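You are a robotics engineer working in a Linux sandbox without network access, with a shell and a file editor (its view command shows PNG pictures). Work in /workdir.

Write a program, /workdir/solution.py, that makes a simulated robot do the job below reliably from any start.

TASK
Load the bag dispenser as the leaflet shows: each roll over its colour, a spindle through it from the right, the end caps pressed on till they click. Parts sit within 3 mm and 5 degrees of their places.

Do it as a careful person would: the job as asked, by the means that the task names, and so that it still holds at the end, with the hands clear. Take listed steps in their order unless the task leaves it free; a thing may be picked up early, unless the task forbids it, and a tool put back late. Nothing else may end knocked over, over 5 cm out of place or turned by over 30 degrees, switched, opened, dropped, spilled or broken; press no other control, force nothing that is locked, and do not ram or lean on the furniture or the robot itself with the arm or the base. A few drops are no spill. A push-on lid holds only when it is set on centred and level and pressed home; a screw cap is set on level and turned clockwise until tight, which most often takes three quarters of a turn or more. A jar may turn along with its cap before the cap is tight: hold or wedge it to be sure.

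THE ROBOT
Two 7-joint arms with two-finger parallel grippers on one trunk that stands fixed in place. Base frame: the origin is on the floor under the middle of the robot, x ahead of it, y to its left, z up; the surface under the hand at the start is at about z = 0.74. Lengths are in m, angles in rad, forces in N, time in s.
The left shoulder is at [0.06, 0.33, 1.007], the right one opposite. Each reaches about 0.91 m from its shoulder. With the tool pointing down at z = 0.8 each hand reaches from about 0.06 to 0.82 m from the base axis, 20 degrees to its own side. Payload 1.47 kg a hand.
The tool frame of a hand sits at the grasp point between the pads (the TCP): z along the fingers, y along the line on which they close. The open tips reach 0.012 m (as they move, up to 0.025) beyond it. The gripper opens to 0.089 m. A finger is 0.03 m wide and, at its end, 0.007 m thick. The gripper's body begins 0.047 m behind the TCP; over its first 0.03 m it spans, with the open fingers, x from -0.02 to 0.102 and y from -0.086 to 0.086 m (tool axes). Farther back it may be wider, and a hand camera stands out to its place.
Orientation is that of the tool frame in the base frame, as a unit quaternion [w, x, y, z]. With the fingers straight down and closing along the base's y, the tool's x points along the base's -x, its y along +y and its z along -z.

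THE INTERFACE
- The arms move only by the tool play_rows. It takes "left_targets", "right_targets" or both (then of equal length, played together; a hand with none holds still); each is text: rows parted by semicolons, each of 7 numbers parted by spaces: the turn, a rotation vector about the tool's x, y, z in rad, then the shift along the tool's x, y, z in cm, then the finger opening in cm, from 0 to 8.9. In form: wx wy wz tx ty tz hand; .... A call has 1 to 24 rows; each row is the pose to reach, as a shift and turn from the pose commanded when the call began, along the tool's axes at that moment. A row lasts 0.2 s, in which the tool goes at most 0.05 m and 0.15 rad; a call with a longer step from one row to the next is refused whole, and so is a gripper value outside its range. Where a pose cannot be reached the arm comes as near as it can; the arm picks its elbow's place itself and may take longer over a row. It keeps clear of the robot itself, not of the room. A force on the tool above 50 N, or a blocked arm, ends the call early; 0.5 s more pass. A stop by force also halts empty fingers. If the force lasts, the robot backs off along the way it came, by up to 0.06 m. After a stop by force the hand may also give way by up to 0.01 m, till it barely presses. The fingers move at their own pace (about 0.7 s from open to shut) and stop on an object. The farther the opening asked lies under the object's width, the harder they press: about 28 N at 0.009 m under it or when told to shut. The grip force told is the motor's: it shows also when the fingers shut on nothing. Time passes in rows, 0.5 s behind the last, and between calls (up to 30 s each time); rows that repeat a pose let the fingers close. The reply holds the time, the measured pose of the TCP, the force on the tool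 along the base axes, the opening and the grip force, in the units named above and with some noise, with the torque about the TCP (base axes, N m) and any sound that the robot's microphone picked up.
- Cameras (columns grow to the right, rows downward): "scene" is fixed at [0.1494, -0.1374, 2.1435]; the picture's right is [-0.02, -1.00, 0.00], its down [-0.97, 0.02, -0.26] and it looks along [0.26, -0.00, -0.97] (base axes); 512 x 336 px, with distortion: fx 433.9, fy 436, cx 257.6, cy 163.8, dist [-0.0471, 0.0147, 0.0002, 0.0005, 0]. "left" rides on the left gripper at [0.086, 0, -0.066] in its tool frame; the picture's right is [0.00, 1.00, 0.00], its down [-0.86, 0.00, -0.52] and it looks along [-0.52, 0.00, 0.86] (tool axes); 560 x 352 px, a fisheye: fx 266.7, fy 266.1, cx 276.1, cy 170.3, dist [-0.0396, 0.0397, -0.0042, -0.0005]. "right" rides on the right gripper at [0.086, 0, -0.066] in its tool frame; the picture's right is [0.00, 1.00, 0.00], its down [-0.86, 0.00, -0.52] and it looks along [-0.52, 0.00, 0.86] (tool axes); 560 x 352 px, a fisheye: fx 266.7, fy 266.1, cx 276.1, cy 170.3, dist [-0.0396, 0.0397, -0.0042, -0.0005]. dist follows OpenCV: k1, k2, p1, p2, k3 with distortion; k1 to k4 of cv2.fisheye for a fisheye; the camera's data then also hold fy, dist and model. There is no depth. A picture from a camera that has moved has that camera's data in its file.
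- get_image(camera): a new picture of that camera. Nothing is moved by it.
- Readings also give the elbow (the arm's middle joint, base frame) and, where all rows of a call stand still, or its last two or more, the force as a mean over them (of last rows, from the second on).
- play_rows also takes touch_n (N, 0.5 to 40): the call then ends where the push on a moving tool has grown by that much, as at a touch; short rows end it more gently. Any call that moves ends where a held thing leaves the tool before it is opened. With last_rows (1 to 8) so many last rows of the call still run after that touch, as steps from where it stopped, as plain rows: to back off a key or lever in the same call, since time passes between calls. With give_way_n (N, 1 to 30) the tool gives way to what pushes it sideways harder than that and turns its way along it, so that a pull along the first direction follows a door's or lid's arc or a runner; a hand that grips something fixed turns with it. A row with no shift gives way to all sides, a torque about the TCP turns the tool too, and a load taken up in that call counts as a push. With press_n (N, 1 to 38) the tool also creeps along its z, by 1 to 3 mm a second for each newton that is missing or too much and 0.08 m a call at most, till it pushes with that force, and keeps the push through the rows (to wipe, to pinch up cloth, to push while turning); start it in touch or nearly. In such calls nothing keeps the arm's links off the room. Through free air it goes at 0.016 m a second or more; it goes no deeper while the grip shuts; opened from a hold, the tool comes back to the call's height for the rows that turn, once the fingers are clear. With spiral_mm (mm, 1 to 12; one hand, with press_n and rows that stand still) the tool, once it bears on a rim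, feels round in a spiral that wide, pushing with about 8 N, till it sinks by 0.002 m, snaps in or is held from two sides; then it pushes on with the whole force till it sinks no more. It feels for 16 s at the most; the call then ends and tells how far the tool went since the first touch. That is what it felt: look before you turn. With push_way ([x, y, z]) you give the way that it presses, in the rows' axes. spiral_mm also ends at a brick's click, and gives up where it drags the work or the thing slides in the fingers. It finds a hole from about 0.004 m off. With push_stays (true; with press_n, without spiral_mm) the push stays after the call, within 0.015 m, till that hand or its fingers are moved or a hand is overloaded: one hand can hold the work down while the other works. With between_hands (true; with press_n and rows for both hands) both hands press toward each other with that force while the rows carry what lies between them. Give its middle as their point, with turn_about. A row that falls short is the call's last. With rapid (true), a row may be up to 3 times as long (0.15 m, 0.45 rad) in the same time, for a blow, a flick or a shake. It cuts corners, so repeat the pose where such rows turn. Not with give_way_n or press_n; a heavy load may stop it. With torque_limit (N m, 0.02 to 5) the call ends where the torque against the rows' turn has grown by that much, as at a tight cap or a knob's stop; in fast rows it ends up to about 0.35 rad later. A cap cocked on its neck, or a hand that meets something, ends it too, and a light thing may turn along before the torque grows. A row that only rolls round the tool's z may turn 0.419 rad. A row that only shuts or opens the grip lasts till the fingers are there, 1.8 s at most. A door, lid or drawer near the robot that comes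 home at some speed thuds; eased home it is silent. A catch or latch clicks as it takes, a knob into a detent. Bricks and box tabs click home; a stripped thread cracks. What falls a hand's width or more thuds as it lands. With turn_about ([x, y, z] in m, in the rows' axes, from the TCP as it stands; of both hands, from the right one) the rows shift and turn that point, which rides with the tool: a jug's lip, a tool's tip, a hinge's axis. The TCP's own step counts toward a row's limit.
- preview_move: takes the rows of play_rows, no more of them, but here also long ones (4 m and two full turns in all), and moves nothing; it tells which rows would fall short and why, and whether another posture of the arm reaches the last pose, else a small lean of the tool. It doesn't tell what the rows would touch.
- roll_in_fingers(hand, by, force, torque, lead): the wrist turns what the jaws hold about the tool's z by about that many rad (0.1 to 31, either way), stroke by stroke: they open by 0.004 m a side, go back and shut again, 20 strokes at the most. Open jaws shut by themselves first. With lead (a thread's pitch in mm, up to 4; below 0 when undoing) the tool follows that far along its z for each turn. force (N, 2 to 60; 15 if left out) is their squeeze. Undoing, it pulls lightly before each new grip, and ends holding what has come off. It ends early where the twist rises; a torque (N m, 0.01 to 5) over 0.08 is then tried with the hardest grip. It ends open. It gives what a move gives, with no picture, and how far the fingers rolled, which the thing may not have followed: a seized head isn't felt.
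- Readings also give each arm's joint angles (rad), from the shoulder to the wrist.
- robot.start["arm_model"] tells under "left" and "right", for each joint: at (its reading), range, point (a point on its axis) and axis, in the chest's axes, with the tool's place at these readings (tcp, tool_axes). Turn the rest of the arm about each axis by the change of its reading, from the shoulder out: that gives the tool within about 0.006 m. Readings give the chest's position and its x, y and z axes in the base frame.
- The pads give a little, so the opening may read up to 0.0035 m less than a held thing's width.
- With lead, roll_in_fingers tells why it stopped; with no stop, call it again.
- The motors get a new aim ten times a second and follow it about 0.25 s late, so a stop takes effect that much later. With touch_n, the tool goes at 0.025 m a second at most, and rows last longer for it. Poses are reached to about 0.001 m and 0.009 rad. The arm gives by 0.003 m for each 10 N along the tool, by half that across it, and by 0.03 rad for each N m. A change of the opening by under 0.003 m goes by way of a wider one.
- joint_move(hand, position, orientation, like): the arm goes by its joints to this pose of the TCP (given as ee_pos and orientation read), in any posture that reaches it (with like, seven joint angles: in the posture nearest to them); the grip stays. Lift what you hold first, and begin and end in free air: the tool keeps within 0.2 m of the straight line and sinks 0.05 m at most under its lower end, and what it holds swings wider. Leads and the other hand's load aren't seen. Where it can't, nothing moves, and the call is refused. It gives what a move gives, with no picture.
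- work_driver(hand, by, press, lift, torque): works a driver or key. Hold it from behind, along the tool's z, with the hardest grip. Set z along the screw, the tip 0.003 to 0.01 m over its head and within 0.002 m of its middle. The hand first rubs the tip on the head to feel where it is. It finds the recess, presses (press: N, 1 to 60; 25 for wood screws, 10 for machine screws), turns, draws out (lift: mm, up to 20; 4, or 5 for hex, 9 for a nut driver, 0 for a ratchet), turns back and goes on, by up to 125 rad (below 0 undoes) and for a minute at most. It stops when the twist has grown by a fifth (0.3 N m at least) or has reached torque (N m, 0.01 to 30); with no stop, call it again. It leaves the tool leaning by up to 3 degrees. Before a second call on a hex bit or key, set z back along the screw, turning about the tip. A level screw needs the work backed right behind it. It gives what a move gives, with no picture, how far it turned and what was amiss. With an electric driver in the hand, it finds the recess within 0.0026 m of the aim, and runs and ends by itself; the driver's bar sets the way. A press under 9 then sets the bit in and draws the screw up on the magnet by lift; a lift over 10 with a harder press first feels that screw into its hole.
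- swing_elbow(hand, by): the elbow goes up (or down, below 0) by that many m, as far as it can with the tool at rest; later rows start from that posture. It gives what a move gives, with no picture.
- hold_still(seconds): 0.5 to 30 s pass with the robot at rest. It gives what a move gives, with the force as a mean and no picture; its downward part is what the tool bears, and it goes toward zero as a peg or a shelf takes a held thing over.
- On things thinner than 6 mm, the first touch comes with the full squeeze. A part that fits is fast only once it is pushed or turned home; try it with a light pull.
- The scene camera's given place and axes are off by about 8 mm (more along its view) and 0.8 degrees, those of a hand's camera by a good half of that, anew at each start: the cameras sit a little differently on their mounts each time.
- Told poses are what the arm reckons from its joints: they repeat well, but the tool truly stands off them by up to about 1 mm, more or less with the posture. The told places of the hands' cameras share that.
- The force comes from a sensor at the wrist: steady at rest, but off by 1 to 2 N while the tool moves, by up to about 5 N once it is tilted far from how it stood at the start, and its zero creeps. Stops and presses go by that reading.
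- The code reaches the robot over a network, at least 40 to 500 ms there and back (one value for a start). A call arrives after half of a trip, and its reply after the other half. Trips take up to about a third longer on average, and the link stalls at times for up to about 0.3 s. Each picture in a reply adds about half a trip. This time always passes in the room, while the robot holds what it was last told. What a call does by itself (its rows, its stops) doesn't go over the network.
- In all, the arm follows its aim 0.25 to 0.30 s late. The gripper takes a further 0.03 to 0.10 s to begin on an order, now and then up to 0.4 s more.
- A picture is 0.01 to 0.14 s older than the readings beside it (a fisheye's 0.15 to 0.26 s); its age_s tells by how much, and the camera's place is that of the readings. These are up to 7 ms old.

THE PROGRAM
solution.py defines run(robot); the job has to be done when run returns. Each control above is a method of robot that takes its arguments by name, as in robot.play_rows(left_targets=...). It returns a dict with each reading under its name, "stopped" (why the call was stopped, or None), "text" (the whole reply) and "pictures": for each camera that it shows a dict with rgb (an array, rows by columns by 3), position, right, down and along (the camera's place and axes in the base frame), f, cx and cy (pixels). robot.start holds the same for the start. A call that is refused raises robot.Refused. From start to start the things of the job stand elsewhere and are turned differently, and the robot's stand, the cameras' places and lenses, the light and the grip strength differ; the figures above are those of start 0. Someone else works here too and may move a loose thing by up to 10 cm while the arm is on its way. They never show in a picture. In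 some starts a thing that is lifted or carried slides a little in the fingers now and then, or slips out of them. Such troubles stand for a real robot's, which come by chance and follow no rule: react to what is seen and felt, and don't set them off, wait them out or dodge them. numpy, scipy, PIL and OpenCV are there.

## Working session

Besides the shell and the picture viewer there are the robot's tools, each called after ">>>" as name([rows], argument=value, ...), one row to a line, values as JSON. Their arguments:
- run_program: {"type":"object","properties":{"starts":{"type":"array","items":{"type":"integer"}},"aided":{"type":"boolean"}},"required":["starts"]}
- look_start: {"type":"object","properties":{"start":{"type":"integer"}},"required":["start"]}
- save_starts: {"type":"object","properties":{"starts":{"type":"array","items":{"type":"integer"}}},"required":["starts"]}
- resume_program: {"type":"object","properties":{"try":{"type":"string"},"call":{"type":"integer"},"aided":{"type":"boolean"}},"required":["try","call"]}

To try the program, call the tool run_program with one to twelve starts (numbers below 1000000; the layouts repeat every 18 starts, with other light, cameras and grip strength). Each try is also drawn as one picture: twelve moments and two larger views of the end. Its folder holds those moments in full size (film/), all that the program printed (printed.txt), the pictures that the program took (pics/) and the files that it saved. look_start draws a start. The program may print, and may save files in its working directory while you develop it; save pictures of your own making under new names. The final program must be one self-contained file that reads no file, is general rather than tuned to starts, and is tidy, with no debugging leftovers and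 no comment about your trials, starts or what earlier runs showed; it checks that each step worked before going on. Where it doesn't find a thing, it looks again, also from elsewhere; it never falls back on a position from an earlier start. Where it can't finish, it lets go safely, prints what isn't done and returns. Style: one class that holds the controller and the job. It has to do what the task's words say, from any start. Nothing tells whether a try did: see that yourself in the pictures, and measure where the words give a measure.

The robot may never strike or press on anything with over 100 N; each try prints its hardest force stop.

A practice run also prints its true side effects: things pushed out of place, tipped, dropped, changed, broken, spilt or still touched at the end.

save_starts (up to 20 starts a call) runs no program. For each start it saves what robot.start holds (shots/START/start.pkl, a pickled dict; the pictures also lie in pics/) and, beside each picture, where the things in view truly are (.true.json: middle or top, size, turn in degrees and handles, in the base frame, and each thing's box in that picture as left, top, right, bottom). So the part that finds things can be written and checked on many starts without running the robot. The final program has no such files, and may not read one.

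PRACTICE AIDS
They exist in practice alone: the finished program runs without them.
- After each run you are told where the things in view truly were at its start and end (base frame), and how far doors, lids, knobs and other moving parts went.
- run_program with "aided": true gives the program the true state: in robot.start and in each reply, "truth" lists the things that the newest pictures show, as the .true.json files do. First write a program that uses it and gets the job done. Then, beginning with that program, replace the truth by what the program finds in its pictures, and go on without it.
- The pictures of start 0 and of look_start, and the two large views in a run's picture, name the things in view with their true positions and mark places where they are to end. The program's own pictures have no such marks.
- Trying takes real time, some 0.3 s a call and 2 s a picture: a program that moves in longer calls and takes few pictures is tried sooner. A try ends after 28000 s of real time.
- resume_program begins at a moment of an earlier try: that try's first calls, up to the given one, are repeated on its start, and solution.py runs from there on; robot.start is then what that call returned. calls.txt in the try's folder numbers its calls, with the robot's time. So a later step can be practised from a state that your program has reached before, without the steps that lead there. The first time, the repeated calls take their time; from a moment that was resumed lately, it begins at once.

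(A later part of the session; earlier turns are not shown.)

```bash
cd /workdir; cat parts/3_plans.py; cat dev/wrap.py; cat dev/rp.py
```

```text
# ---------------------------------------------------------------- reach and grasps

def posture(hand, tool):
    """How far the arm stretches for this pose of the tool, and about where its last joint then stands."""
    along = tool[:3, 2]
    out = tool[:3, 3] - 247 * along - hand.shoulder
    radial = unit(out - along * (out @ along))
    return norm(out - 76 * radial), hand.side * np.degrees(np.arctan2(radial @ tool[:3, 1], radial @ tool[:3, 0]))


def strain(hand, tool):
    """A cost that grows towards the limits of the arm and is infinite beyond them."""
    stretch, roll = posture(hand, tool)
    if not 200 < stretch < 638 or abs(roll) > 152:
        return np.inf
    return (max(0, stretch - 605) / 15) ** 2 + (max(0, abs(roll) - 125) / 15) ** 2


def tightness(gap):
    return np.inf if gap < 0.8 else max(0, 4 - gap) ** 2 / 3


def looking_pose(hand, target, heading, lean, distance, off_axis, swing):
    """The tool's pose at which its camera has the target so far away, and so far off the fingers' direction.
    The whole is swung about the target towards the shoulder, to spare the arm."""
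    back = unit(np.cross(target - hand.shoulder, UP)) * np.radians(swing)
    tool = twist(np.r_[0, 0, 0, back]) @ tool_turn(heading, lean)
    sight = apply(turn('y', -off_axis), distance * UP)
    return shift(*target - apply(tool, CAMERA_IN_TOOL + sight)) @ tool


def grasps(part):
    """The ways to take a part, the cheapest first. Each has the tool's pose, and the grip: the part's pose in
    the tool, taken with its y along the closing line unless it is held by its ends."""
    kind = KINDS[part.kind]
    if part.kind == 'roll':
        spins = [(0, frame(part.pose[:3, 3], part.pose[:3, 0]) @ turn('x', spin)) for spin in range(-40, 41, 10)]
    else:
        spins = [(abs(askew) / 8, part.pose @ turn('x', spin + askew))
                 for spin in range(0, 360, 45) for askew in (0, -8, 8, -16, 16)]
    found = []
    for by_ends, flipped, lean in itertools.product((0, 1) if part.kind == 'cap' else (0,), (0, 1), range(-80, 81, 10)):
        width = 20 if by_ends else kind.width
        way = tool_turn(90 * by_ends, lean) @ turn('z', 180 * flipped)
        cost = abs(lean - kind.lean) / 15 + 3 * by_ends
        if part.kind == 'spindle' and (flipped or lean < kind.lean):
            cost += 6
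        grips = [(cost + 0.5 * i + 0.7 * j, shift(along if flipped else -along, 0, fingertip(width) - depth) @ way.T)
                 for i, along in enumerate(kind.shifts) for j, depth in enumerate(kind.depths)]
        grips = [(cost, grip, inv(grip)) for cost, grip in grips]
        for askew, pose in spins:
            upward = (pose @ way)[2]
            if upward[2] < -0.57 and pose[2, 2] > -0.3:
                found += [SimpleNamespace(cost=cost + askew + 4 * abs(upward[1]), tool=pose @ back, grip=grip,
                                          width=width, by_ends=by_ends) for cost, grip, back in grips]
    return sorted(found, key=lambda grasp: grasp.cost)




# ================= development only
import pickle, time, traceback
np.set_printoptions(precision=1, suppress=True, linewidth=200)
class Logger:
    def __init__(s, robot):
        s.r = robot; s.start = robot.start; s.Refused = robot.Refused; s.log = [('start', {}, robot.start)]; s.truth = {}
    def __getattr__(s, name):
        def call(**k):
            try:
                r = getattr(s.r, name)(**k)
            except s.Refused as e:
                s.log.append((name, k, str(e))); raise
            s.log.append((name, k, dict(r)))
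            if name == 'get_image': s.truth = r.get('truth') or []
            return r
        return call
def traced(cls, robot, names):
    def wrap(n, f):
        def g(self, *a, **k):
            show = [getattr(x, 'name', getattr(x, 'kind', x if isinstance(x, (str, int)) else '')) for x in a]
            t = time.process_time(); n0 = len(robot.log)
            try:
                r = f(self, *a, **k)
            except Exception as e:
                print(f'  [{n0}-{len(robot.log)}] {n} {show} !! {e}'); raise
            out = ''
            if isinstance(r, (bool, float, np.floating, np.bool_)): out = r if isinstance(r, (bool, np.bool_)) else round(r, 2)
            elif hasattr(r, 'quality'): out = f'{r.pose[:3,3]} axis {r.pose[:3,0]*100} q {r.quality:.2f}' + against(r, robot.truth)
            elif n == 'best_grasp' and r[0]: out = f'cost {r[1]:.1f} grip {r[0].grip[:3,3]} axis {r[0].grip[:3,0]*100} z {r[0].tool[:3,2]*100} y {r[0].tool[:3,1]*100}'
            elif n == 'calibrate': h = a[0]; out = f'{h.dispenser[:3,3]} {np.degrees(rotation_vector(h.dispenser))[2]:.2f} mount {h.mount[:3,3]} {np.degrees(rotation_vector(h.mount))}'
            elif n in ('measure_held', 'aim_spindle'): h = a[0]; out = f'grip {h.grasp.grip[:3,3]} axis {h.grasp.grip[:3,0]*179}' + against(make_part(h.held.kind, h.held.colour, self.tool(h) @ h.grasp.grip), robot.truth)
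            print(f'  [{n0}-{len(robot.log)}] {n} {[s for s in show if s != ""]} {out} ({time.process_time()-t:.1f}s)')
            return r
        return g
    for n in names: setattr(cls, n, wrap(n, getattr(cls, n)))
def against(part, truth):
    name = {'roll': f'{part.colour} bag roll', 'cap': 'end cap', 'spindle': 'spindle'}[part.kind]
    c = part.pose[:3, 3] + part.pose[:3, 0] * 84.5 * (part.kind == 'spindle')
    T = [t for t in truth if t['name'] == name and 'centre' in t]
    if not T: return ''
    t = min(T, key=lambda t: norm(np.array(t['centre']) * 1000 - c)); a = part.pose[:3, 0]
    yaw = np.degrees(np.arctan2(a[1], a[0])) - t.get('yaw', 0)
    yaw = (yaw % 360 - 180) if part.kind == 'cap' else (yaw % 180 - 90)
    return f' | err {c - np.array(t["centre"]) * 1000} yaw {yaw:.1f} tilt {t.get("tilt")}'
TRACED = ['calibrate', 'inspect', 'best_grasp', 'take', 'measure_held', 'aim_spindle', 'advance', 'seat_error', 'load', 'set_down', 'centre_roll', 'back_spindle']
def job(robot): DispenserLoader(robot).run()
def run(robot):
    robot = Logger(robot)
    traced(DispenserLoader, robot, TRACED)
    try:
        job(robot)
    except Exception:
        traceback.print_exc(file=__import__('sys').stdout)
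    finally:
        pickle.dump(robot.log, open('log.pkl', 'wb'))
        print('calls', len(robot.log), 'pictures', sum(l[0] == 'get_image' for l in robot.log), 'cpu', round(time.process_time()))
# replay tools
import sys,pickle,time,glob
sys.path.insert(0,'/workdir/dev')
from src import *
import src
np.set_printoptions(precision=2,suppress=True,linewidth=200)
class End(BaseException): pass
class Replay:
    class Refused(Exception): pass
    def __init__(s,run):
        s.path=glob.glob(f'/workdir/runs/{run}*')[0]; s.log=pickle.load(open(s.path+'/log.pkl','rb')); s.start=s.log[0][2]; s.i=1; s.stop=10**9
    def __getattr__(s,name):
        def call(**k):
            if s.i>=min(s.stop,len(s.log)): raise End
            n,kk,r=s.log[s.i]
            if n!=name or set(kk)!=set(k): print('DIVERGED at',s.i,n,name); raise End
            s.i+=1
            if isinstance(r,str): raise s.Refused(r)
            return r
        return call
def tool_of(r,h):
    T=shift(*np.array(r[h+'_ee_pos'])*1000); T[:3,:3]=Rotation.from_quat(np.roll(r[h+'_orientation'],-1)).as_matrix(); return T
def setup(run):
    """job after the survey, from the log's own first pictures"""
    R=Replay(run); J=DispenserLoader(R); J.R=R
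    J.travel=lambda *a,**k: None
    pics=[i for i,l in enumerate(R.log) if l[0]=='get_image']
    def look(hand):
        i=pics.pop(0); assert R.log[i][1]['camera']==hand.name; return view_at(J,i)
    J.look=look; J.survey(); del J.look; del J.travel
    return J
def reading_at(J,i): return next(l[2] for l in J.R.log[i::-1] if l[0]!='get_image' and not isinstance(l[2],str))
def view_at(J,i):
    n,k,r=J.R.log[i]; assert n=='get_image',(i,n); h=k['camera']; rd=reading_at(J,i)
    v=make_view(r['pictures'][h],J.hands[h].mount,tool_of(rd,h),rd[h+'_width']*1000); v.truth=r.get('truth',[]); v.tool=tool_of(rd,h); v.i=i; v.hand=h; v.width=rd[h+'_width']*1000
    return v
def pics(J,a=0,b=10**9): return [i for i,l in enumerate(J.R.log) if l[0]=='get_image' and a<=i<b]
def draw(view,things=(),solids=(),sc=1.5,occ=[],text=''):
    im=cv2.resize(np.clip(view.rgb[...,::-1]*150,0,255).astype(np.uint8),None,fx=sc,fy=sc,interpolation=cv2.INTER_CUBIC)
    def dot(p,c):
        for u in project(view,p): cv2.circle(im,tuple(np.round((u+.5)*sc-.5).astype(int).tolist()),1,c,-1)
    for t in things:
        p=apply(t.pose,edges_of(t,apply(inv(t.pose),view.pose[:3,3]))[0]); s=visible(view,p,list(occ)); dot(p[s],(0,255,255)); dot(p[~s],(255,0,255))
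    for s in solids:
        g=np.linspace(-1,1,60); P=[]
        for k in range(3):
            for a in(-1,1):
                for b in(-1,1): P+=[np.roll([t,a,b],k) for t in g]
        dot(apply(s.pose,np.array(P)*s.half),(255,255,0))
    im=np.ascontiguousarray(im[::-1,::-1]); cv2.putText(im,f'{getattr(view,"i","")} {text}',(5,20),0,.6,(0,255,255),1); return im
def sheet(ims,cols,out='/workdir/v/a.png'):
    ims=list(ims)
    while len(ims)%cols: ims.append(ims[0]*0)
    cv2.imwrite(out,np.vstack([np.hstack(ims[i:i+cols]) for i in range(0,len(ims),cols)]))
def true_part(t):
    c=np.array(t['centre'])*1000; n=t['name']
    if 'bag roll' in n: return make_part('roll',n.split()[0],shift(*c)@turn('z',t['yaw']+90))
    if n=='end cap': return make_part('cap','orange',shift(*c)@turn('z',t['yaw']+180))
    if n=='spindle': return make_part('spindle','orange',shift(*c)@turn('z',(t['yaw']+90)%180)@shift(-84.5))
def true_parts(v): return [true_part(t) for t in v.truth if 'yaw' in t and ('bag roll' in t['name'] or t['name'] in('end cap','spindle'))]
if __name__=='__main__':
    J=setup(sys.argv[1]); I=pics(J,int(sys.argv[2]),int(sys.argv[3])); sc=float(sys.argv[4]) if len(sys.argv)>4 else 1
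    sheet([draw(v:=view_at(J,i),true_parts(v) if len(sys.argv)>5 else [],sc=sc,occ=J.fixtures) for i in I],int(1700/560/sc))
```

```bash
cd /workdir; sed -n 1,330p parts/4_job.py
```

```text
class DispenserLoader:
    """Drives the two arms and loads the dispenser. A step that goes wrong raises RuntimeError and is tried anew."""

    def __init__(self, robot):
        self.robot = robot
        self.reading = robot.start
        self.heard = ''
        chest = np.array(robot.start['chest position']) * 1000
        self.hands = {name: SimpleNamespace(name=name, side=side, shoulder=chest + (60, 330 * side, 0), opening=89,
                                            mount=np.eye(4), dispenser=None, held=None, grasp=None)
                      for name, side in (('left', 1), ('right', -1))}
        self.table = box(shift(z=TABLE_Z), (0, 1500), (-1500, 1500), (-200, 0))
        self.low_things = box(shift(z=TABLE_Z), (0, 1500), (-1500, 1500), (-200, 55))
        self.dispenser = None
        self.fixtures = []
        self.colours = {}
        self.seated = {}
        self.loose = []
        self.last_place = None
        self.failed_grasps = []

    # ------------------------------------------------------------ the controller

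    def tool(self, hand):
        pose = shift(*np.array(self.reading[f'{hand.name}_ee_pos']) * 1000)
        pose[:3, :3] = Rotation.from_quat(np.roll(self.reading[f'{hand.name}_orientation'], -1)).as_matrix()
        return pose

    def width(self, hand):
        return self.reading[f'{hand.name}_width'] * 1000

    def last_joint(self, hand):
        return np.degrees(self.reading[f'{hand.name}_joint angles'][6])

    def play(self, hand, poses, touch=None):
        """Takes the tool through these poses. Tells whether a touch of that many N ended the move."""
        for first in range(0, len(poses), 24):
            part = poses[first:first + 24]
            steps = [inv(self.tool(hand)) @ pose for pose in part]
            rows = ';'.join(' '.join(f'{value:.5f}' for value in (*rotation_vector(step), *step[:3, 3] / 10,
                                                                   hand.opening / 10)) for step in steps)
            self.reading = self.robot.play_rows(**{f'{hand.name}_targets': rows}, **{'touch_n': touch} if touch else {})
            self.heard += str(self.reading.get('heard') or '')
            self.check_grips()
            stopped = self.reading['stopped']
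            if stopped and touch and 'changed by' in stopped:
                return True
            distance, angle = difference(self.tool(hand), part[-1])
            if stopped or distance > 6 or angle > 2:
                raise RuntimeError(f'the {hand.name} hand did not get there: {stopped or "out of reach"}')
        return False

    def check_grips(self):
        for hand in self.hands.values():
            if hand.held and self.width(hand) < hand.grasp.width - 7:
                kind, hand.held = hand.held.kind, None
                self.last_place = self.tool(hand)[:3, 3]
                raise RuntimeError(f'the {kind} slipped out of the {hand.name} hand')

    def move(self, hand, goal, step=30, touch=None):
        return self.play(hand, glide(self.tool(hand), goal, step=step) + [goal], touch)

    def settle(self, hand, goal):
        """Takes out what is left of the way to the goal."""
        for _ in range(2):
            distance, angle = difference(self.tool(hand), goal)
            if distance > 0.5 or angle > 0.25:
                self.move(hand, goal)

    def set_fingers(self, hand, opening):
        hand.opening = opening
        self.play(hand, [self.tool(hand)] * 2)

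    def obstacles(self, but=None):
        parts = [part for part in [*self.seated.values(), *self.loose] if part is not but]
        return [self.table] + self.fixtures + [solid for part in parts for solid in part_solids(part, 1)]

    def bulk(self, hand):
        """Points on the hand and on what it holds, in the tool's frame."""
        if not hand.held:
            return hand_points(hand.opening)
        load = part_solids(make_part(hand.held.kind, None, hand.grasp.grip))
        return np.vstack([hand_points(hand.grasp.width)] + [skin(solid, 12) for solid in load])

    def route(self, hand, goal):
        """Poses that lead up, across and down to the goal, as low and as direct as is safe."""
        start, points = self.tool(hand), self.bulk(hand)
        solids = [self.low_things] + self.obstacles()
        x, y, z, w = Rotation.from_matrix(goal[:3, :3] @ start[:3, :3].T).as_quat()
        spin = np.degrees(2 * np.arctan2(z, w))
        spin += 360 * round((hand.side * (posture(hand, goal)[1] - self.last_joint(hand)) - spin) / 360)
        inward = unit((hand.shoulder - (start[:3, 3] + goal[:3, 3]) / 2) * (1, 0.3, 0))
        options = itertools.product(range(TABLE_Z + 80, TABLE_Z + 400, 20), (0, 60, 120, 200))
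        fallback = (-np.inf, None)
        for height, detour in sorted(options, key=lambda option: option[0] + 0.6 * option[1]):
            first, last = (shift(z=max(0, height - pose[2, 3])) @ pose for pose in (start, goal))
            across = glide(first, last, spin, step=min(40, norm(last[:3, 3] - first[:3, 3]) / (1 + detour / 12) + 1))
            bulges = np.sin(np.linspace(0, np.pi, len(across) + 1)[1:]) * detour
            across = [shift(*inward * bulge) @ pose for pose, bulge in zip(across, bulges)]
            across = [p for a, b in zip([first] + across, across) for p in glide(a, b, step=42)]
            margin = 640 - max(posture(hand, pose)[0] for pose in across)
            for pose in [first] + across:
                if margin > fallback[0]:
                    margin = min(margin, clearance(apply(pose, points), solids) - 12)
            if margin > fallback[0]:
                fallback = margin, glide(start, first) + across + glide(last, goal) + [goal]
            if margin >= 0:
                break
        if fallback[0] < -9:
            raise RuntimeError(f'there is no clear way for the {hand.name} hand')
        return fallback[1]

    def travel(self, hand, goal, opening=None, aside=True):
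        """Goes through free air to the goal, once the other hand is out of the way."""
        if aside:
            self.park(self.hands['left' if hand.name == 'right' else 'right'])
        hand.opening = hand.opening if opening is None else opening
        self.play(hand, self.route(hand, goal))

    def park(self, hand):
        place = np.array([330, 450 * hand.side, TABLE_Z + 260])
        if norm(self.tool(hand)[:3, 3] - place) > 20:
            poses = [shift(*place) @ tool_turn(heading, 0) for heading in range(0, 360, 15)]
            self.travel(hand, min(poses, key=lambda pose: self.effort(hand, pose)), aside=False)

    def effort(self, hand, pose):
        return strain(hand, pose) + abs(posture(hand, pose)[1] - self.last_joint(hand)) / 120

    # ------------------------------------------------------------ looking

    def look(self, hand):
        picture = self.robot.get_image(camera=hand.name)['pictures'][hand.name]
        return make_view(picture, hand.mount, self.tool(hand), self.width(hand))

    def look_at(self, hand, target, distance, others=(), axis=None):
        """A view of the target, from another side than the other views, and along the axis if one is given.
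        The other hand takes it where this one can't."""
        solids = [self.low_things] + self.obstacles()
        options = []
        for user, heading, lean, swing in itertools.product(self.hands.values(), range(0, 360, 15), (-15, 0, 15),
                                                            (0, 15, 30)):
            pose = looking_pose(user, target, heading, lean, distance, 25, swing)
            cost = self.effort(user, pose) + (abs(lean) + swing) / 40 + 6 * (user is not hand)
            if np.isfinite(cost):
                eye = apply(pose, CAMERA_IN_TOOL)
                sight = unit(target - eye)
                cost += 10 * hidden(eye, target + np.vstack([np.eye(3), -np.eye(3)[:2]]) * 12, self.fixtures).mean()
                cost += sum(max(0, sight @ unit(target - view.pose[:3, 3]) - 0.78) * 25 for view in others)
                cost += 0 if axis is None else max(0, 0.62 - abs(sight @ axis)) * 30
                options.append((cost, user, pose))
        for _, user, pose in sorted(options, key=lambda option: option[0]):
            if clearance(apply(pose, self.bulk(user) if user.held else hand_points(89)), solids) > 12:
                self.travel(user, pose, None if user.held else 89)
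                return self.look(user)
        return None

    def find_dispenser(self):
        """Finds the dispenser by the three labels on its floor, first from where the hands stand."""
        at_start = (make_view(self.robot.start['pictures'][name], np.eye(4), self.tool(hand), self.width(hand))
                    for name, hand in self.hands.items())
        elsewhere = (self.look_at(self.hands['left' if y > 0 else 'right'], np.array([x, y, TABLE_Z]), 460)
                     for x in (520, 620) for y in (-100, 100, -300, 300))
        for view in filter(None, itertools.chain(at_start, elsewhere)):
            for pose in likely_poses([view], 'dispenser', 'label', np.array([550, 0]), 450, [LABEL_Z], 0.45)[:2]:
                dispenser = make_part('dispenser', 'label', shift(z=-LABEL_Z) @ pose)
                fit_edges(dispenser, [view], [], (10, 10, 8, 0, 0, 3), (6, 4, 2, 1))
                middles = apply(dispenser.pose, [(slot, y, LABEL_Z) for slot in SLOTS for y in (-30, 0, 30)])
                colours = {slot: self.label_colour(view, dispenser.pose, slot) for slot in SLOTS}
                if dispenser.quality > 0.9 and visible(view, middles, []).all() and len(set(colours.values())) == 3:
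                    dispenser.pose[2, 3] = TABLE_Z
                    self.dispenser, self.colours = dispenser.pose, colours
                    return
        raise RuntimeError('the dispenser was not found')

    @staticmethod
    def label_colour(view, dispenser, slot):
        pixels = project(view, apply(dispenser, [(slot + x, y, LABEL_Z) for x in (-15, 15) for y in range(-30, 31, 5)]))
        red, green, blue = (np.median(sample(view.rgb[..., k], pixels)) for k in range(3))
        return 'black' if max(green, blue) < 1.25 * red else 'green' if green > blue else 'blue'

    def calibrate(self, hand):
        """Views the labels from all round, which gives the camera's true mount and the dispenser's exact place."""
        views = []
        out = self.dispenser[:3, 3] - hand.shoulder
        for x, z, around, lean, distance, off_axis in (
                (150, 60, 38, 10, 440, 33), (150, 60, 60, 10, 440, 33), (0, 0, 120, -15, 240, 15),
                (0, 0, 180, -25, 255, 35), (0, 0, 240, 0, 235, 12), (0, 0, 295, 0, 215, 10)):
            heading = np.degrees(np.arctan2(out[1], out[0])) + hand.side * around
            for swing in (0, 8, 16, 24):
                pose = looking_pose(hand, apply(self.dispenser, (x, 0, z)), heading, lean, distance, off_axis, swing)
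                if strain(hand, pose) < 3.5 and clearance(apply(pose, self.bulk(hand)), self.obstacles()) > 12:
                    self.travel(hand, pose)
                    views.append(self.look(hand))
                    break
        if len(views) < 3:
            raise RuntimeError(f'the {hand.name} hand cannot see the dispenser from enough sides')
        dispenser = make_part('dispenser', 'label', self.dispenser)
        correction = fit_edges(dispenser, views, dispenser_solids(self.dispenser), (10, 10, 0.3, 0, 0, 3),
                               (12, 9, 6, 4, 2, 1, 1, 1), (6, 6, 6, 0.6, 0.6, 0.6))
        if dispenser.quality < 0.8:
            raise RuntimeError(f'the {hand.name} camera does not confirm the dispenser')
        hand.mount = hand.mount @ correction
        hand.dispenser = self.dispenser = dispenser.pose
        return views

    def survey(self):
        """Finds the dispenser, calibrates both cameras on it, and finds the leaflet that stands behind it."""
        self.find_dispenser()
        behind = box(self.dispenser @ shift(130) @ turn('y', 20), (0, 400), (-400, 400), (-200, 290))
        self.fixtures = dispenser_solids(self.dispenser) + [behind]
        leaflet = None
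        for name in ('right', 'left'):
            views = self.calibrate(self.hands[name])
            leaflet = leaflet or find_leaflet(views[:2], self.dispenser)
            self.fixtures = dispenser_solids(self.dispenser) + [leaflet or behind]

    def is_seated_there(self, position):
        return any(norm(part.pose[:3, 3] - position) < 20 for part in self.seated.values())

    def find_parts(self, views, centre):
        """All loose parts around the centre that these views show."""
        parts = []
        for colour in ROLL_COLOURS:
            rolls = [fit_part(make_part('roll', colour, pose), views, self.fixtures, (15, 15, 15, 0, 12, 15),
                              (16, 12, 8, 5, 3, 2, 1, 1))
                     for pose in likely_poses(views, 'roll', colour, centre, 170, (25, 45, 65, 85, 105), 0.3)[:2]]
            parts += sorted((roll for roll in rolls if roll.quality > 0.5), key=lambda roll: -roll.quality)[:1]
        for pose in likely_poses(views, 'octagon', 'orange', centre, 130, range(13, 100, 8), 0.58):
            if self.is_seated_there(pose[:3, 3]) or any(norm(p.pose[:3, 3] - pose[:3, 3]) < 22 for p in parts):
                continue
            part = fit_octagon(pose[:3, 3], views, self.fixtures)
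            if part.quality < 0.7:
                continue
            axis, clearness = find_shaft(part, views, self.fixtures) if abs(part.pose[2, 0]) < 0.6 else (None, 0)
            if clearness > 0.05:
                part.pose = frame(part.pose[:3, 3], axis, part.pose[:3, 2])
                fit_part(part, views, self.fixtures, (3, 3, 3, 10, 0, 0), (2, 1, 1))
            else:
                part.kind = 'cap'
            parts.append(part)
        return [part for part in parts if not self.is_seated_there(part.pose[:3, 3])]

    def inspect(self, kind, colour, spot):
        """Looks closely at what lies at the spot; gives the part of this kind that is nearest to it."""
        hand, views, axis = self.hands[KINDS[kind].hand], [], None
        for _ in range(4):
            view = self.look_at(hand, spot, 270 if kind == 'roll' else 205, views[-2:], axis)
            if view is None:
                return None
            views.append(view)
            if len(views) < 2:
                continue
            self.loose = self.find_parts(views[-2:], spot)
            wanted = [part for part in self.loose if (part.kind, part.colour) == (kind, colour)]
            if not wanted:
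                if len(views) > 2:
                    return None
                continue
            part = min(wanted, key=lambda part: norm(part.pose[:3, 3] - spot))
            if kind != 'cap':
                return part
            side = bore_side(part, views, self.fixtures)
            if side:
                part.pose = part.pose @ turn('z', 90 - 90 * side)
                return fit_part(part, views[-2:], self.fixtures, (3, 3, 3, 5, 5, 5), (2, 1, 1))
            spot, axis = part.pose[:3, 3], part.pose[:3, 0]
        return None

    def sightings(self, kind, colour, slot):
        """Yields loose parts of this kind, searching the table from where one is most likely to be."""
        likely = apply(self.dispenser, (slot, {'roll': 300, 'spindle': -350, 'cap': 150}[kind], 0))
        likely = likely if self.last_place is None else self.last_place * (1, 1, 0) + UP * TABLE_Z
        spots = apply(self.dispenser, [(x, y, 0) for x in (-170, 10, 150) for y in (-520, -280, 0, 250, 500)])
        spots = [likely] + sorted(spots, key=lambda spot: norm(spot - likely))
        for spot in spots:
            view = self.look_at(self.hands[KINDS[kind].hand], spot, 370)
            if view is None:
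                continue
            shape, heights = ('roll', (27, 60)) if kind == 'roll' else ('octagon', (17, 57))
            places = [pose[:3, 3] for pose in likely_poses([view], shape, colour, spot, 320, heights, 0.42)]
            places = [place for place in places if self.may_be(kind, colour, place, view)]
            for place in sorted(places, key=lambda place: norm(place - likely))[:3]:
                part = self.inspect(kind, colour, place)
                if part:
                    yield part

    def may_be(self, kind, colour, place, view):
        """Whether a patch of the right colour is worth a closer look."""
        if not visible(view, place[None], self.fixtures[-1:])[0]:
            return False
        sight = unit(place - view.pose[:3, 3])
        return not any(norm(np.cross(part.pose[:3, 3] - place, sight)) < 14
                       for part in self.seated.values() if part.colour == colour)

    def measure_held(self, hand):
        """Looks how the part lies in the fingers, since it may have slid."""
        view, tool = self.look(hand), self.tool(hand)
        part = make_part(hand.held.kind, hand.held.colour, tool @ hand.grasp.grip)
        spread = (8, 0.3, 8, 0, 6, 0.3) if part.kind == 'roll' else (1.5, 0.3, 3, 0, 2 * (part.kind == 'cap'), 0)
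        fit_part(part, [view], [], spread, (8, 5, 3, 2, 1, 1))
        if part.quality > 0.5:
            hand.grasp.grip = inv(tool) @ part.pose

    def seat_error(self, hand, view, kind, slot):
        """How far along its axis a part is from its seat; infinite if the view doesn't show it seated."""
        home = seat_pose(hand.dispenser, kind, slot)
        part = make_part(kind, self.colours[slot] if kind == 'roll' else 'orange', home)
        solids = self.fixtures + [solid for other in self.seated.values() for solid in part_solids(other)
                                  if other.kind == 'roll' and norm(other.pose[:3, 3] - home[:3, 3]) > 30]
        fits = []
        for spin in (0,) if kind == 'roll' else (0, 15, 30):
            part = make_part(kind, part.colour, home @ turn('x', spin))
            fits.append(fit_part(part, [view], solids, (4, 0.7, 0.25, 8 * (kind != 'roll'), 0.2, 0.3), (5, 3, 2, 1, 1)))
        part = min(fits, key=lambda fit: fit.misfit)
        error = (inv(home) @ part.pose)[:3, 3]
        return error[0] if part.quality > 0.6 and norm(error[1:]) < 3 else np.inf

    # ------------------------------------------------------------ taking and setting down

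    def seats(self, hand, kind, slot):
        """The poses in which a part may go into its seat, each with the way from where it starts."""
        home = shift(z=(HOLE_Z - AXIS_Z) * (kind == 'spindle')) @ seat_pose(hand.dispenser, kind, slot)
        way = {'roll': -55 * UP, 'spindle': (SPINDLE_TIP - 2.5) * home[:3, 0], 'cap': 25 * home[:3, 0]}[kind]
        return [SimpleNamespace(cost=abs(tilt) / 20, pose=home @ turn('z', end) @ turn('x', tilt), way=way)
                for end in ((0, 180) if kind == 'roll' else (0,)) for tilt in (0, -10, 10, -20, 20, -30, 30, -38, 38)]

    def free_places(self, hand, kind):
        """Poses on the bare table in which a part is easy to take."""
        side = -1 if kind == 'spindle' else 1
        wish = apply(self.dispenser, (-130, 380 * side if kind == 'spindle' else 190, 0))
```

```bash
cd /workdir; sed -n '331,$p' parts/4_job.py
```

```text
        view = self.look_at(hand, wish, 370)
        length = {'roll': (-85, 85), 'spindle': (-45, SPINDLE_TIP + 10), 'cap': (-45, 30)}[kind]
        footprint = np.array([(x, y, 0) for x in np.arange(*length, 8) for y in range(-52, 53, 8)])
        places = []
        for x, y in sorted(itertools.product(range(-120, 181, 20), range(-200, 201, 20)), key=norm):
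            pose = shift(*wish + (x, y, 0)) @ turn('z', -90 * side)
            points = apply(pose, footprint)
            if view and len(places) < 4 and looks_bare(view, points).all() and clearance(points, self.fixtures) > 10:
                places.append(shift(z=KINDS[kind].width / 2) @ pose)
        turns = {'roll': [(0, turn('z', end) @ turn('x', tilt)) for end in (0, 180) for tilt in (0, -20, 20)],
                 'spindle': [(0, turn('y', 3))],
                 'cap': [(abs(pitch) / 5, shift(z=3 * (pitch != 0)) @ turn('y', pitch))
                         for pitch in (0, -12, 12, -25, 25)]}[kind]
        return [SimpleNamespace(cost=cost + abs(yaw) / 30, pose=place @ turn('z', yaw) @ extra, way=-50 * UP)
                for place in places for cost, extra in turns for yaw in ((0, -35, 35) if kind == 'cap' else (0,))]

    def best_goal(self, hand, kind, grasp, goals, solids):
        """The cheapest of the goals that the hand can reach with this grasp and leave again, and its cost."""
        shut, opened = hand_points(grasp.width), hand_points(grasp.width + KINDS[kind].opening - KINDS[kind].width)
        best, least = None, np.inf
        for goal in goals:
            tool = goal.pose @ inv(grasp.grip)
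            before, after = shift(*-goal.way) @ tool, tool @ shift(z=-45)
            cost = goal.cost + max(strain(hand, tool), strain(hand, before))
            cost += 0 if tool[2, 2] < -0.45 else np.inf
            if cost < least:
                gap = 30
                for pose, points in ((tool, shut), (tool, opened), (before, shut), (after, opened),
                                     (shift(*-goal.way / 2) @ tool, shut), (tool @ shift(z=-20), opened)):
                    gap = min(gap, clearance(apply(pose, points), solids)) if gap > 0 else gap
                cost += tightness(gap)
            if cost < least:
                best, least = goal, cost
        return best, least

    def best_grasp(self, hand, part, goals, by_ends=False):
        """The cheapest grasp that is clear where the part lies and at one of the goals, and its cost."""
        kind, around = KINDS[part.kind], self.obstacles(but=part)
        near = around + self.supports(part)
        best, least, onward = None, np.inf, {}
        for grasp in grasps(part):
            if grasp.cost >= least:
                break
            cost = grasp.cost + max(strain(hand, grasp.tool), strain(hand, grasp.tool @ shift(z=-60)))
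            cost += sum(4 for tool in self.failed_grasps if np.all(np.less(difference(tool, grasp.tool), (8, 15))))
            if cost + onward.get(id(grasp.grip), 0) >= least or (grasp.by_ends and not by_ends):
                continue
            gap = clearance(apply(grasp.tool, hand_points(grasp.width)), around)
            for back in (0, 20, 40, 60):
                points = apply(grasp.tool @ shift(z=-back), hand_points(grasp.width + kind.opening - kind.width))
                gap = min(gap, clearance(points, near)) if gap > 0 else gap
            cost += tightness(gap)
            if cost < least and id(grasp.grip) not in onward:
                onward[id(grasp.grip)] = self.best_goal(hand, part.kind, grasp, goals, around)[1]
            if cost < least and cost + onward[id(grasp.grip)] < least:
                best, least = grasp, cost + onward[id(grasp.grip)]
        return best, least

    @staticmethod
    def supports(part):
        """The part itself and what it may rest on: a board with ribs, or the posts under a shaft."""
        level = frame(part.pose[:3, 3], part.pose[:3, 0])
        if part.kind == 'roll':
            return part_solids(part) + [box(level, (-60, 60), (-70, 70), (-40, -20))]
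        if part.kind == 'spindle':
            return [box(level, (14, SPINDLE_TIP), (-14, 14), (-20, 3))]
        return []

    def take(self, hand, part, grasp):
        """Takes the part, after a last look from just above it."""
        kind = KINDS[part.kind]
        self.last_place = part.pose[:3, 3]
        self.failed_grasps.append(grasp.tool)
        self.travel(hand, grasp.tool @ shift(z=-60), grasp.width + kind.opening - kind.width)
        before, turning = part.pose, 0 if part.kind == 'spindle' else 3
        fit_part(part, [self.look(hand)], self.fixtures, (2, 2, 0.3, 0, 0, turning), (4, 2, 1, 1))
        if part.quality < 0.5 or difference(before, part.pose)[0] > 6:
            self.failed_grasps.pop()
            raise RuntimeError(f'the {part.kind} is no longer where it was')
        goal = part.pose @ inv(before) @ grasp.tool
        self.settle(hand, goal @ shift(z=-35))
        if self.move(hand, goal, step=10, touch=5):
            short = (inv(self.tool(hand)) @ goal)[2, 3]
            self.move(hand, self.tool(hand) @ shift(z=-1 if short < 4 else short - 60))
            if short >= 4:
                raise RuntimeError(f'the fingers met something on the way down to the {part.kind}')
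        self.set_fingers(hand, 0)
        if abs(self.width(hand) - grasp.width) > 4:
            self.release(hand, grasp.width + kind.opening - kind.width)
            raise RuntimeError(f'the fingers did not close on the {part.kind} as they should')
        off = (inv(self.tool(hand)) @ goal)[:3, 3]
        grasp.grip = shift(off[0], 0, off[2]) @ grasp.grip
        hand.held, hand.grasp = part, grasp
        self.failed_grasps.pop()
        self.loose = [other for other in self.loose if other is not part]

    def release(self, hand, opening=None):
        """Opens the fingers and draws them back."""
        if hand.held:
            kind = KINDS[hand.held.kind]
            opening, hand.held = hand.grasp.width + kind.opening - kind.width, None
        self.set_fingers(hand, opening)
        self.move(hand, self.tool(hand) @ shift(z=-60), step=20)

    def approach(self, hand, goals):
        """Brings the held part to where its way to the best goal starts, and returns that goal."""
        goal = self.best_goal(hand, hand.held.kind, hand.grasp, goals, self.obstacles())[0]
        if goal is None:
            raise RuntimeError(f'the {hand.held.kind} cannot be brought to its place in this grip')
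        self.travel(hand, shift(*-goal.way) @ goal.pose @ inv(hand.grasp.grip))
        return goal

    def line_up(self, hand, goal):
        """Puts the held part exactly at the start of its way, as it now lies in the fingers."""
        self.measure_held(hand)
        self.settle(hand, shift(*-goal.way) @ goal.pose @ inv(hand.grasp.grip))

    def advance(self, hand, goal, beyond, touch, step=5):
        """Moves the held part along its way, till a touch or to so far beyond the goal. Tells how much is left."""
        direction = unit(goal.way)
        tool = goal.pose @ inv(hand.grasp.grip)
        self.move(hand, shift(*direction * beyond) @ tool, step, touch)
        return (tool[:3, 3] - self.tool(hand)[:3, 3]) @ direction

    def set_down(self, hand, places=None):
        """Lays what the hand holds on the bare table."""
        goal = self.approach(hand, places or self.free_places(hand, hand.held.kind))
        self.advance(hand, goal, 1, touch=4)
        self.last_place = goal.pose[:3, 3]
        self.release(hand)

    def fetch(self, kind, colour, slot):
        """Finds a part and takes it in a grip that suits its seat, if need be after laying it somewhere better."""
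        own = self.hands[KINDS[kind].hand]
        other = self.hands['left' if own.name == 'right' else 'right']
        for part in self.sightings(kind, colour, slot):
            for hand in (own, other) if kind == 'roll' else (own,):
                grasp, cost = self.best_grasp(hand, part, self.seats(hand, kind, slot))
                if cost < 14:
                    self.take(hand, part, grasp)
                    return hand
            places = self.free_places(own, kind)
            hand, grasp, _ = min(((hand, *self.best_grasp(hand, part, places, by_ends=True)) for hand in (own, other)),
                                 key=lambda option: option[2])
            if grasp:
                self.take(hand, part, grasp)
                self.set_down(hand, places)
                raise RuntimeError(f'the {kind} had to be laid somewhere else first')
        raise RuntimeError(f'no {kind} was found that can be taken')

    # ------------------------------------------------------------ the three steps

    def seat_roll(self, hand, slot):
        goal = self.approach(hand, self.seats(hand, 'roll', slot))
        for _ in range(3):
            self.line_up(hand, goal)
            if self.advance(hand, goal, 4, touch=4, step=8) < 3.5:
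                return self.release(hand)
            self.advance(hand, goal, -norm(goal.way), touch=None, step=20)
        raise RuntimeError('the roll does not go down into its cradle')

    def aim_spindle(self, hand, goal):
        """Corrects the spindle's direction in the grip till its tip shows in front of the hole."""
        hole = frame(goal.pose[:3, 3] + unit(goal.way) * (KNOB_Y - WALL_OUTSIDE), goal.way)
        for _ in range(5):
            low = frame(goal.pose[:3, 3] - goal.way, goal.way - 2 * UP, goal.pose[:3, 2])
            self.settle(hand, low @ inv(hand.grasp.grip))
            spindle = self.tool(hand) @ hand.grasp.grip
            offset = tip_offset(self.look(hand), spindle, hole)
            if offset is None:
                return
            self.bend_grip(hand, hole[:3, 1:3] @ offset)
            if abs(offset).max() < 3:
                return

    def bend_grip(self, hand, offset):
        """Takes the spindle's tip to be off by this much from where it was thought to be."""
        spindle = self.tool(hand) @ hand.grasp.grip
        turned = frame(spindle[:3, 3], spindle[:3, 0] * SPINDLE_TIP + offset, spindle[:3, 2])
        hand.grasp.grip = inv(self.tool(hand)) @ turned

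    def feel_in(self, hand, goal, back, through, offsets):
        """Pushes the tip at a hole from back mm short of home to through mm short of it, trying these offsets."""
        grip = hand.grasp.grip
        across = frame((0, 0, 0), goal.way)[:3, 1:3]
        for offset in offsets:
            hand.grasp.grip = grip
            self.bend_grip(hand, across @ offset)
            self.settle(hand, shift(*-unit(goal.way) * back) @ goal.pose @ inv(hand.grasp.grip))
            if self.advance(hand, goal, -through, touch=5) < max(through, 0) + 2:
                return True
            self.advance(hand, goal, -back, touch=None)
        return False

    def seat_spindle(self, hand, slot):
        goal = self.approach(hand, self.seats(hand, 'spindle', slot))
        length = norm(goal.way)
        for _ in range(2):
            self.line_up(hand, goal)
            self.aim_spindle(hand, goal)
            if not self.feel_in(hand, goal, length, length - 28,
                                ((0, 0), (0, 4), (0, -4), (4, 0), (-4, 0), (0, 8), (0, -8))):
                continue
            self.advance(hand, goal, -24, touch=8, step=20)
            if self.feel_in(hand, goal, 24, -3, ((0, 0), (0, -3), (0, 3), (3, 0), (-3, 0))):
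                return self.release(hand)
            self.advance(hand, goal, -length, touch=None, step=20)
        raise RuntimeError('the spindle does not go through')

    def back_spindle(self, slot):
        """Sets the right hand's shut fingertips against the knob, so that the spindle stays in under the cap."""
        hand = self.hands['right']
        home = seat_pose(hand.dispenser, 'spindle', slot)
        tool = home @ shift(-10) @ tool_turn(0, 12) @ shift(15.5, 0, 1 - fingertip(0))
        self.travel(hand, shift(*-22 * home[:3, 0]) @ tool, 0, aside=False)
        if not self.move(hand, shift(*5 * home[:3, 0]) @ tool, step=5, touch=4):
            raise RuntimeError('the spindle\'s knob was not felt')
        self.move(hand, shift(*0.5 * home[:3, 0]) @ self.tool(hand))

    def seat_cap(self, hand, slot):
        goal = self.approach(hand, self.seats(hand, 'cap', slot))
        backing = self.hands['right']
        self.back_spindle(slot)
        try:
            across = frame((0, 0, 0), goal.way)[:3, 1:3]
            self.heard = ''
            for offset, force in (((0, 0), 10), ((0, 0), 16), ((0, -2), 12), ((0, 2), 12), ((2, 0), 12), ((-2, 0), 12)):
                aim = SimpleNamespace(pose=shift(*across @ offset) @ goal.pose, way=goal.way)
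                self.line_up(hand, aim)
                self.advance(hand, aim, 5, touch=force, step=3)
                if 'snap' in self.heard or self.cap_holds(hand, aim):
                    return self.release(hand)
                self.advance(hand, aim, -norm(aim.way), touch=None, step=10)
            raise RuntimeError('the cap does not click on')
        finally:
            self.move(backing, shift(*unit(goal.way) * 20) @ self.tool(backing))

    def cap_holds(self, hand, goal):
        """Tries the cap with a light pull."""
        return self.advance(hand, goal, -8, touch=6, step=2) < 5

    def centre_roll(self, hand, slot, error):
        """Shifts a roll along its cradle to the middle."""
        home = seat_pose(hand.dispenser, 'roll', slot)
        roll = make_part('roll', self.colours[slot], home @ shift(error))
        self.seated.pop(('roll', slot), None)
        self.loose = []
        grasp = self.best_grasp(hand, roll, self.seats(hand, 'roll', slot))[0]
        if grasp is None:
            raise RuntimeError('the roll cannot be taken to centre it')
        self.take(hand, roll, grasp)
        away = (inv(home) @ self.tool(hand) @ hand.grasp.grip)[0, 3]
        self.move(hand, shift(*-away * home[:3, 0]) @ self.tool(hand), step=2, touch=12)
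        self.release(hand)

    def check(self, kind, slot):
        """Looks whether a part is in its seat, and centres a roll that lies a little to one side."""
        hand = self.hands[KINDS[kind].hand]
        home = seat_pose(hand.dispenser, kind, slot)
        views = []
        for _ in range(4):
            view = self.look_at(hand, home[:3, 3], 210 if kind == 'roll' else 180, views[-1:])
            error = self.seat_error(hand, view, kind, slot) if view else np.inf
            if abs(error) < (1.8 if kind == 'roll' else 2.8):
                self.seated[kind, slot] = make_part(kind, self.colours[slot] if kind == 'roll' else 'orange', home)
                return True
            if np.isfinite(error) and kind == 'roll':
                self.centre_roll(hand, slot, error)
            elif np.isfinite(error) and kind == 'spindle':
                self.back_spindle(slot)
                self.move(hand, shift(*-20 * home[:3, 0]) @ self.tool(hand))
            elif views or view is None:
                break
            else:
                views.append(view)
        self.seated.pop((kind, slot), None)
        return False

    def load(self, kind, slot):
        """Gets one part into its seat, trying anew after each mishap."""
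        colour = self.colours[slot] if kind == 'roll' else 'orange'
        seat = {'roll': self.seat_roll, 'spindle': self.seat_spindle, 'cap': self.seat_cap}[kind]
        self.last_place, self.failed_grasps = None, []
        for _ in range(8):
            try:
                self.put_away()
                seat(self.fetch(kind, colour, slot), slot)
                self.last_place = seat_pose(self.dispenser, kind, slot)[:3, 3]
                if self.check(kind, slot):
                    return True
                print(f'The {kind} is not seen in its seat.')
            except (RuntimeError, self.robot.Refused) as trouble:
                print(f'Trying again: {trouble}.')
        return False

    def put_away(self):
        for hand in self.hands.values():
            if hand.held:
                self.set_down(hand)

    def run(self):
        self.survey()
        for kind, slots in (('roll', SLOTS[::-1]), ('spindle', SLOTS), ('cap', SLOTS)):
            for slot in slots:
                self.load(kind, slot)
        for hand in self.hands.values():
            self.park(hand)


def run(robot):
    DispenserLoader(robot).run()
```

```bash
cd /workdir; cat runs/007_start19/printed.txt | head -80; ls runs/007_start19 runs/007_start19/film; cat shots/0/pics/*scene*.true.json | head -c 3000
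```

```text
  [1-14] calibrate ['right'] [559.2 -73.5 739.9] -0.06 mount [-3.2  1.2 -2.6] [ 0.1 -0.1 -0.4] (0.3s)
  [14-27] calibrate ['left'] [559.  -76.  739.8] 0.03 mount [ 2.8  3.5 -4.1] [-0.2  0.3 -0.4] (0.3s)
  [29-33] inspect ['roll', 'blue'] [485.4 235.1 767.9] axis [-23.5  97.2  -2.2] q 0.85 | err [-1.6 -0.9 -1.1] yaw 0.6 tilt 90 (1.6s)
  [33-33] best_grasp ['left', 'roll'] cost 0.5 grip [0.  0.  7.4] axis [-100.    0.    0.] z [   0.5   -2.1 -100. ] y [-97.2 -23.5   0. ] (0.1s)
  [33-39] take ['left', 'roll']  (0.1s)
  [40-41] measure_held ['left'] grip [2.1 0.6 6.1] axis [-179.     0.2   -4.2] | err [-0.7 -1.5  0.2] yaw -9.8 tilt 88 (0.0s)
  [43-44] advance ['left', 4] 1.52 (0.0s)
  [48-48] seat_error ['left', 'roll', 78] 0.36 (0.0s)
  [27-48] load ['roll', 78] True (2.4s)
  [50-54] inspect ['roll', 'black'] [409.8 218.3 767.4] axis [-23.6  97.1  -2.6] q 0.81 | err [-1.2  0.3 -1.6] yaw 1.6 tilt 90 (1.5s)
  [54-54] best_grasp ['left', 'roll'] cost 0.0 grip [0.  0.  7.4] axis [-100.    0.    0.] z [   0.6   -2.5 -100. ] y [-97.2 -23.6   0. ] (0.0s)
  [54-60] take ['left', 'roll']  (0.1s)
  [61-62] measure_held ['left'] grip [ 4.8 -0.1  4.1] axis [-178.7    0.8    9.7] | err [ 0.1 -3.   2.3] yaw 75.3 tilt 89 (0.0s)
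  [64-65] advance ['left', 4] 6.73 (0.0s)
  [65-66] advance ['left'] 54.63 (0.0s)
  [66-67] measure_held ['left'] grip [ 9.8 -0.4  0.8] axis [-178.7    2.5   10.8] | err [ 1.  -8.5  5.4] yaw 85.4 tilt 85 (0.0s)
  [69-70] advance ['left', 4] 46.54 (0.0s)
  [70-71] advance ['left'] 55.14 (0.0s)
  [71-72] measure_held ['left'] grip [15.5 -0.7 -1.8] axis [-178.8    3.7    8.3] | err [  0.4 -14.4   7.2] yaw -87.7 tilt 85 (0.0s)
  [74-75] advance ['left', 4] 50.07 (0.0s)
  [75-76] advance ['left'] 55.07 (0.0s)
Trying again: the roll does not go down into its cradle.
  [76-78] set_down ['left'] !! the roll cannot be brought to its place in this grip
Trying again: the roll cannot be brought to its place in this grip.
  [78-80] set_down ['left'] !! the roll cannot be brought to its place in this grip
Trying again: the roll cannot be brought to its place in this grip.
  [80-82] set_down ['left'] !! the roll cannot be brought to its place in this grip
Trying again: the roll cannot be brought to its place in this grip.
  [82-84] set_down ['left'] !! the roll cannot be brought to its place in this grip
Trying again: the roll cannot be brought to its place in this grip.
  [84-86] set_down ['left'] !! the roll cannot be brought to its place in this grip
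Trying again: the roll cannot be brought to its place in this grip.
  [86-88] set_down ['left'] !! the roll cannot be brought to its place in this grip
Trying again: the roll cannot be brought to its place in this grip.
  [88-90] set_down ['left'] !! the roll cannot be brought to its place in this grip
Trying again: the roll cannot be brought to its place in this grip.
  [48-90] load ['roll', 0] False (3.6s)
  [90-92] set_down ['left'] !! the roll cannot be brought to its place in this grip
Trying again: the roll cannot be brought to its place in this grip.
  [92-94] set_down ['left'] !! the roll cannot be brought to its place in this grip
Trying again: the roll cannot be brought to its place in this grip.
  [94-96] set_down ['left'] !! the roll cannot be brought to its place in this grip
Trying again: the roll cannot be brought to its place in this grip.
  [96-98] set_down ['left'] !! the roll cannot be brought to its place in this grip
Trying again: the roll cannot be brought to its place in this grip.
  [98-100] set_down ['left'] !! the roll cannot be brought to its place in this grip
Trying again: the roll cannot be brought to its place in this grip.
  [100-102] set_down ['left'] !! the roll cannot be brought to its place in this grip
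Trying again: the roll cannot be brought to its place in this grip.
  [102-104] set_down ['left'] !! the roll cannot be brought to its place in this grip
Trying again: the roll cannot be brought to its place in this grip.
  [104-106] set_down ['left'] !! the roll cannot be brought to its place in this grip
Trying again: the roll cannot be brought to its place in this grip.
  [90-106] load ['roll', -78] False (1.5s)
  [106-108] set_down ['left'] !! the roll cannot be brought to its place in this grip
Trying again: the roll cannot be brought to its place in this grip.
  [108-110] set_down ['left'] !! the roll cannot be brought to its place in this grip
Trying again: the roll cannot be brought to its place in this grip.
  [110-112] set_down ['left'] !! the roll cannot be brought to its place in this grip
Trying again: the roll cannot be brought to its place in this grip.
  [112-114] set_down ['left'] !! the roll cannot be brought to its place in this grip
Trying again: the roll cannot be brought to its place in this grip.
  [114-116] set_down ['left'] !! the roll cannot be brought to its place in this grip
Trying again: the roll cannot be brought to its place in this grip.
  [116-118] set_down ['left'] !! the roll cannot be brought to its place in this grip
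Trying again: the roll cannot be brought to its place in this grip.
  [118-120] set_down ['left'] !! the roll cannot be brought to its place in this grip
Trying again: the roll cannot be brought to its place in this grip.
  [120-122] set_down ['left'] !! the roll cannot be brought to its place in this grip
Trying again: the roll cannot be brought to its place in this grip.
  [106-122] load ['spindle', -78] False (1.5s)
  [122-124] set_down ['left'] !! the roll cannot be brought to its place in this grip
Trying again: the roll cannot be brought to its place in this grip.
  [124-126] set_down ['left'] !! the roll cannot be brought to its place in this grip
Trying again: the roll cannot be brought to its place in this grip.
  [126-128] set_down ['left'] !! the roll cannot be brought to its place in this grip
Trying again: the roll cannot be brought to its place in this grip.
  [128-130] set_down ['left'] !! the roll cannot be brought to its place in this grip
Trying again: the roll cannot be brought to its place in this grip.
  [130-132] set_down ['left'] !! the roll cannot be brought to its place in this grip
runs/007_start19:
calls.txt
film
film.png
log.pkl
pics
printed.txt
solution.py

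runs/007_start19/film:
00_0s.png
01_20s.png
02_43s.png
03_63s.png
04_80s.png
05_101s.png
06_127s.png
07_150s.png
08_176s.png
09_210s.png
10_248s.png
11_280s.png
{"time_s": 0.0, "things": [{"name": "green bag roll", "centre": [0.681, 0.132, 0.769], "size": [0.047, 0.047, 0.14], "yaw": -15.0, "tilt": 90, "foot_top_z": [0.745, 0.792], "box": [158, 107, 202, 130]}, {"name": "spindle", "centre": [0.395, -0.456, 0.761], "size": [0.026, 0.026, 0.189], "yaw": 6.0, "tilt": 90, "foot_top_z": [0.746, 0.776], "box": [331, 191, 390, 203]}, {"name": "black bag roll", "centre": [0.531, 0.173, 0.769], "size": [0.047, 0.047, 0.14], "yaw": -15.0, "tilt": 90, "foot_top_z": [0.745, 0.792], "box": [144, 149, 189, 173]}, {"name": "spindle", "centre": [0.455, -0.45, 0.761], "size": [0.026, 0.026, 0.189], "yaw": 6.0, "tilt": 90, "foot_top_z": [0.746, 0.776], "box": [328, 173, 386, 185]}, {"name": "blue bag roll", "centre": [0.606, 0.153, 0.769], "size": [0.047, 0.047, 0.14], "yaw": -15.0, "tilt": 90, "foot_top_z": [0.745, 0.792], "box": [151, 127, 196, 151]}, {"name": "spindle", "centre": [0.513, -0.444, 0.761], "size": [0.026, 0.026, 0.189], "yaw": -174.0, "tilt": 90, "foot_top_z": [0.746, 0.776], "box": [325, 156, 383, 168]}, {"name": "end cap", "centre": [0.483, 0.013, 0.753], "size": [0.026, 0.026, 0.02], "yaw": 53.0, "tilt": 90, "foot_top_z": [0.74, 0.766], "box": [211, 171, 220, 180]}, {"name": "end cap", "centre": [0.501, -0.081, 0.753], "size": [0.026, 0.026, 0.02], "yaw": 92.0, "tilt": 90, "foot_top_z": [0.74, 0.766], "box": [241, 166, 247, 174]}, {"name": "end cap", "centre": [0.529, 0.038, 0.753], "size": [0.026, 0.026, 0.02], "yaw": 80.0, "tilt": 90, "foot_top_z": [0.74, 0.766], "box": [204, 158, 212, 166]}, {"name": "roll board", "centre": [0.606, 0.153, 0.744], "size": [0.12, 0.224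, 0.009], "yaw": -105.0, "tilt": 0, "foot_top_z": [0.74, 0.749], "box": [148, 108, 199, 177]}, {"name": "spindle rest", "centre": [0.453, -0.442, 0.752], "size": [0.13, 0.17, 0.024], "yaw": -84.0, "tilt": 0, "foot_top_z": [0.74, 0.764], "box": [330, 155, 378, 209]}, {"name": "yellow cloth", "centre": [0.372, 0.586, 0.757], "corners": [[0.282, 0.538, 0.741], [0.475, 0.501, 0.741], [0.489, 0.538, 0.741], [0.334, 0.665, 0.743]], "top_z": 0.787, "own_corners": [[0.291, 0.613, 0.741], [0.308, 0.533, 0.741], [0.489, 0.538, 0.741], [0.344, 0.66, 0.769]], "lies_open": 0.28, "box": [14, 193, 66, 240]}, {"name": "pink cloth", "centre": [0.542, 0.588, 0.759], "corners": [[0.475, 0.647, 0.741], [0.51, 0.469, 0.741], [0.563, 0.47, 0.741], [0.604, 0.663, 0.744]], "top_z": 0.793, "own_corners": [[0.475, 0.647, 0.741], [0.534, 0.601, 0.741], [0.563, 0.47, 0.741], [0.502, 0.645, 0.753]], "lies_open": 0.22, "box": [23, 144, 30, 154]}, {"name": "dispenser leaflet", "centre": [0.806, -0.23, 0.873], "size": [0.42, 0.193, 0.265], "yaw": -95.0, "tilt": 0, "foot_top_z": [0.74, 1.005], "box": [220, 25, 362, 114]}]}
```

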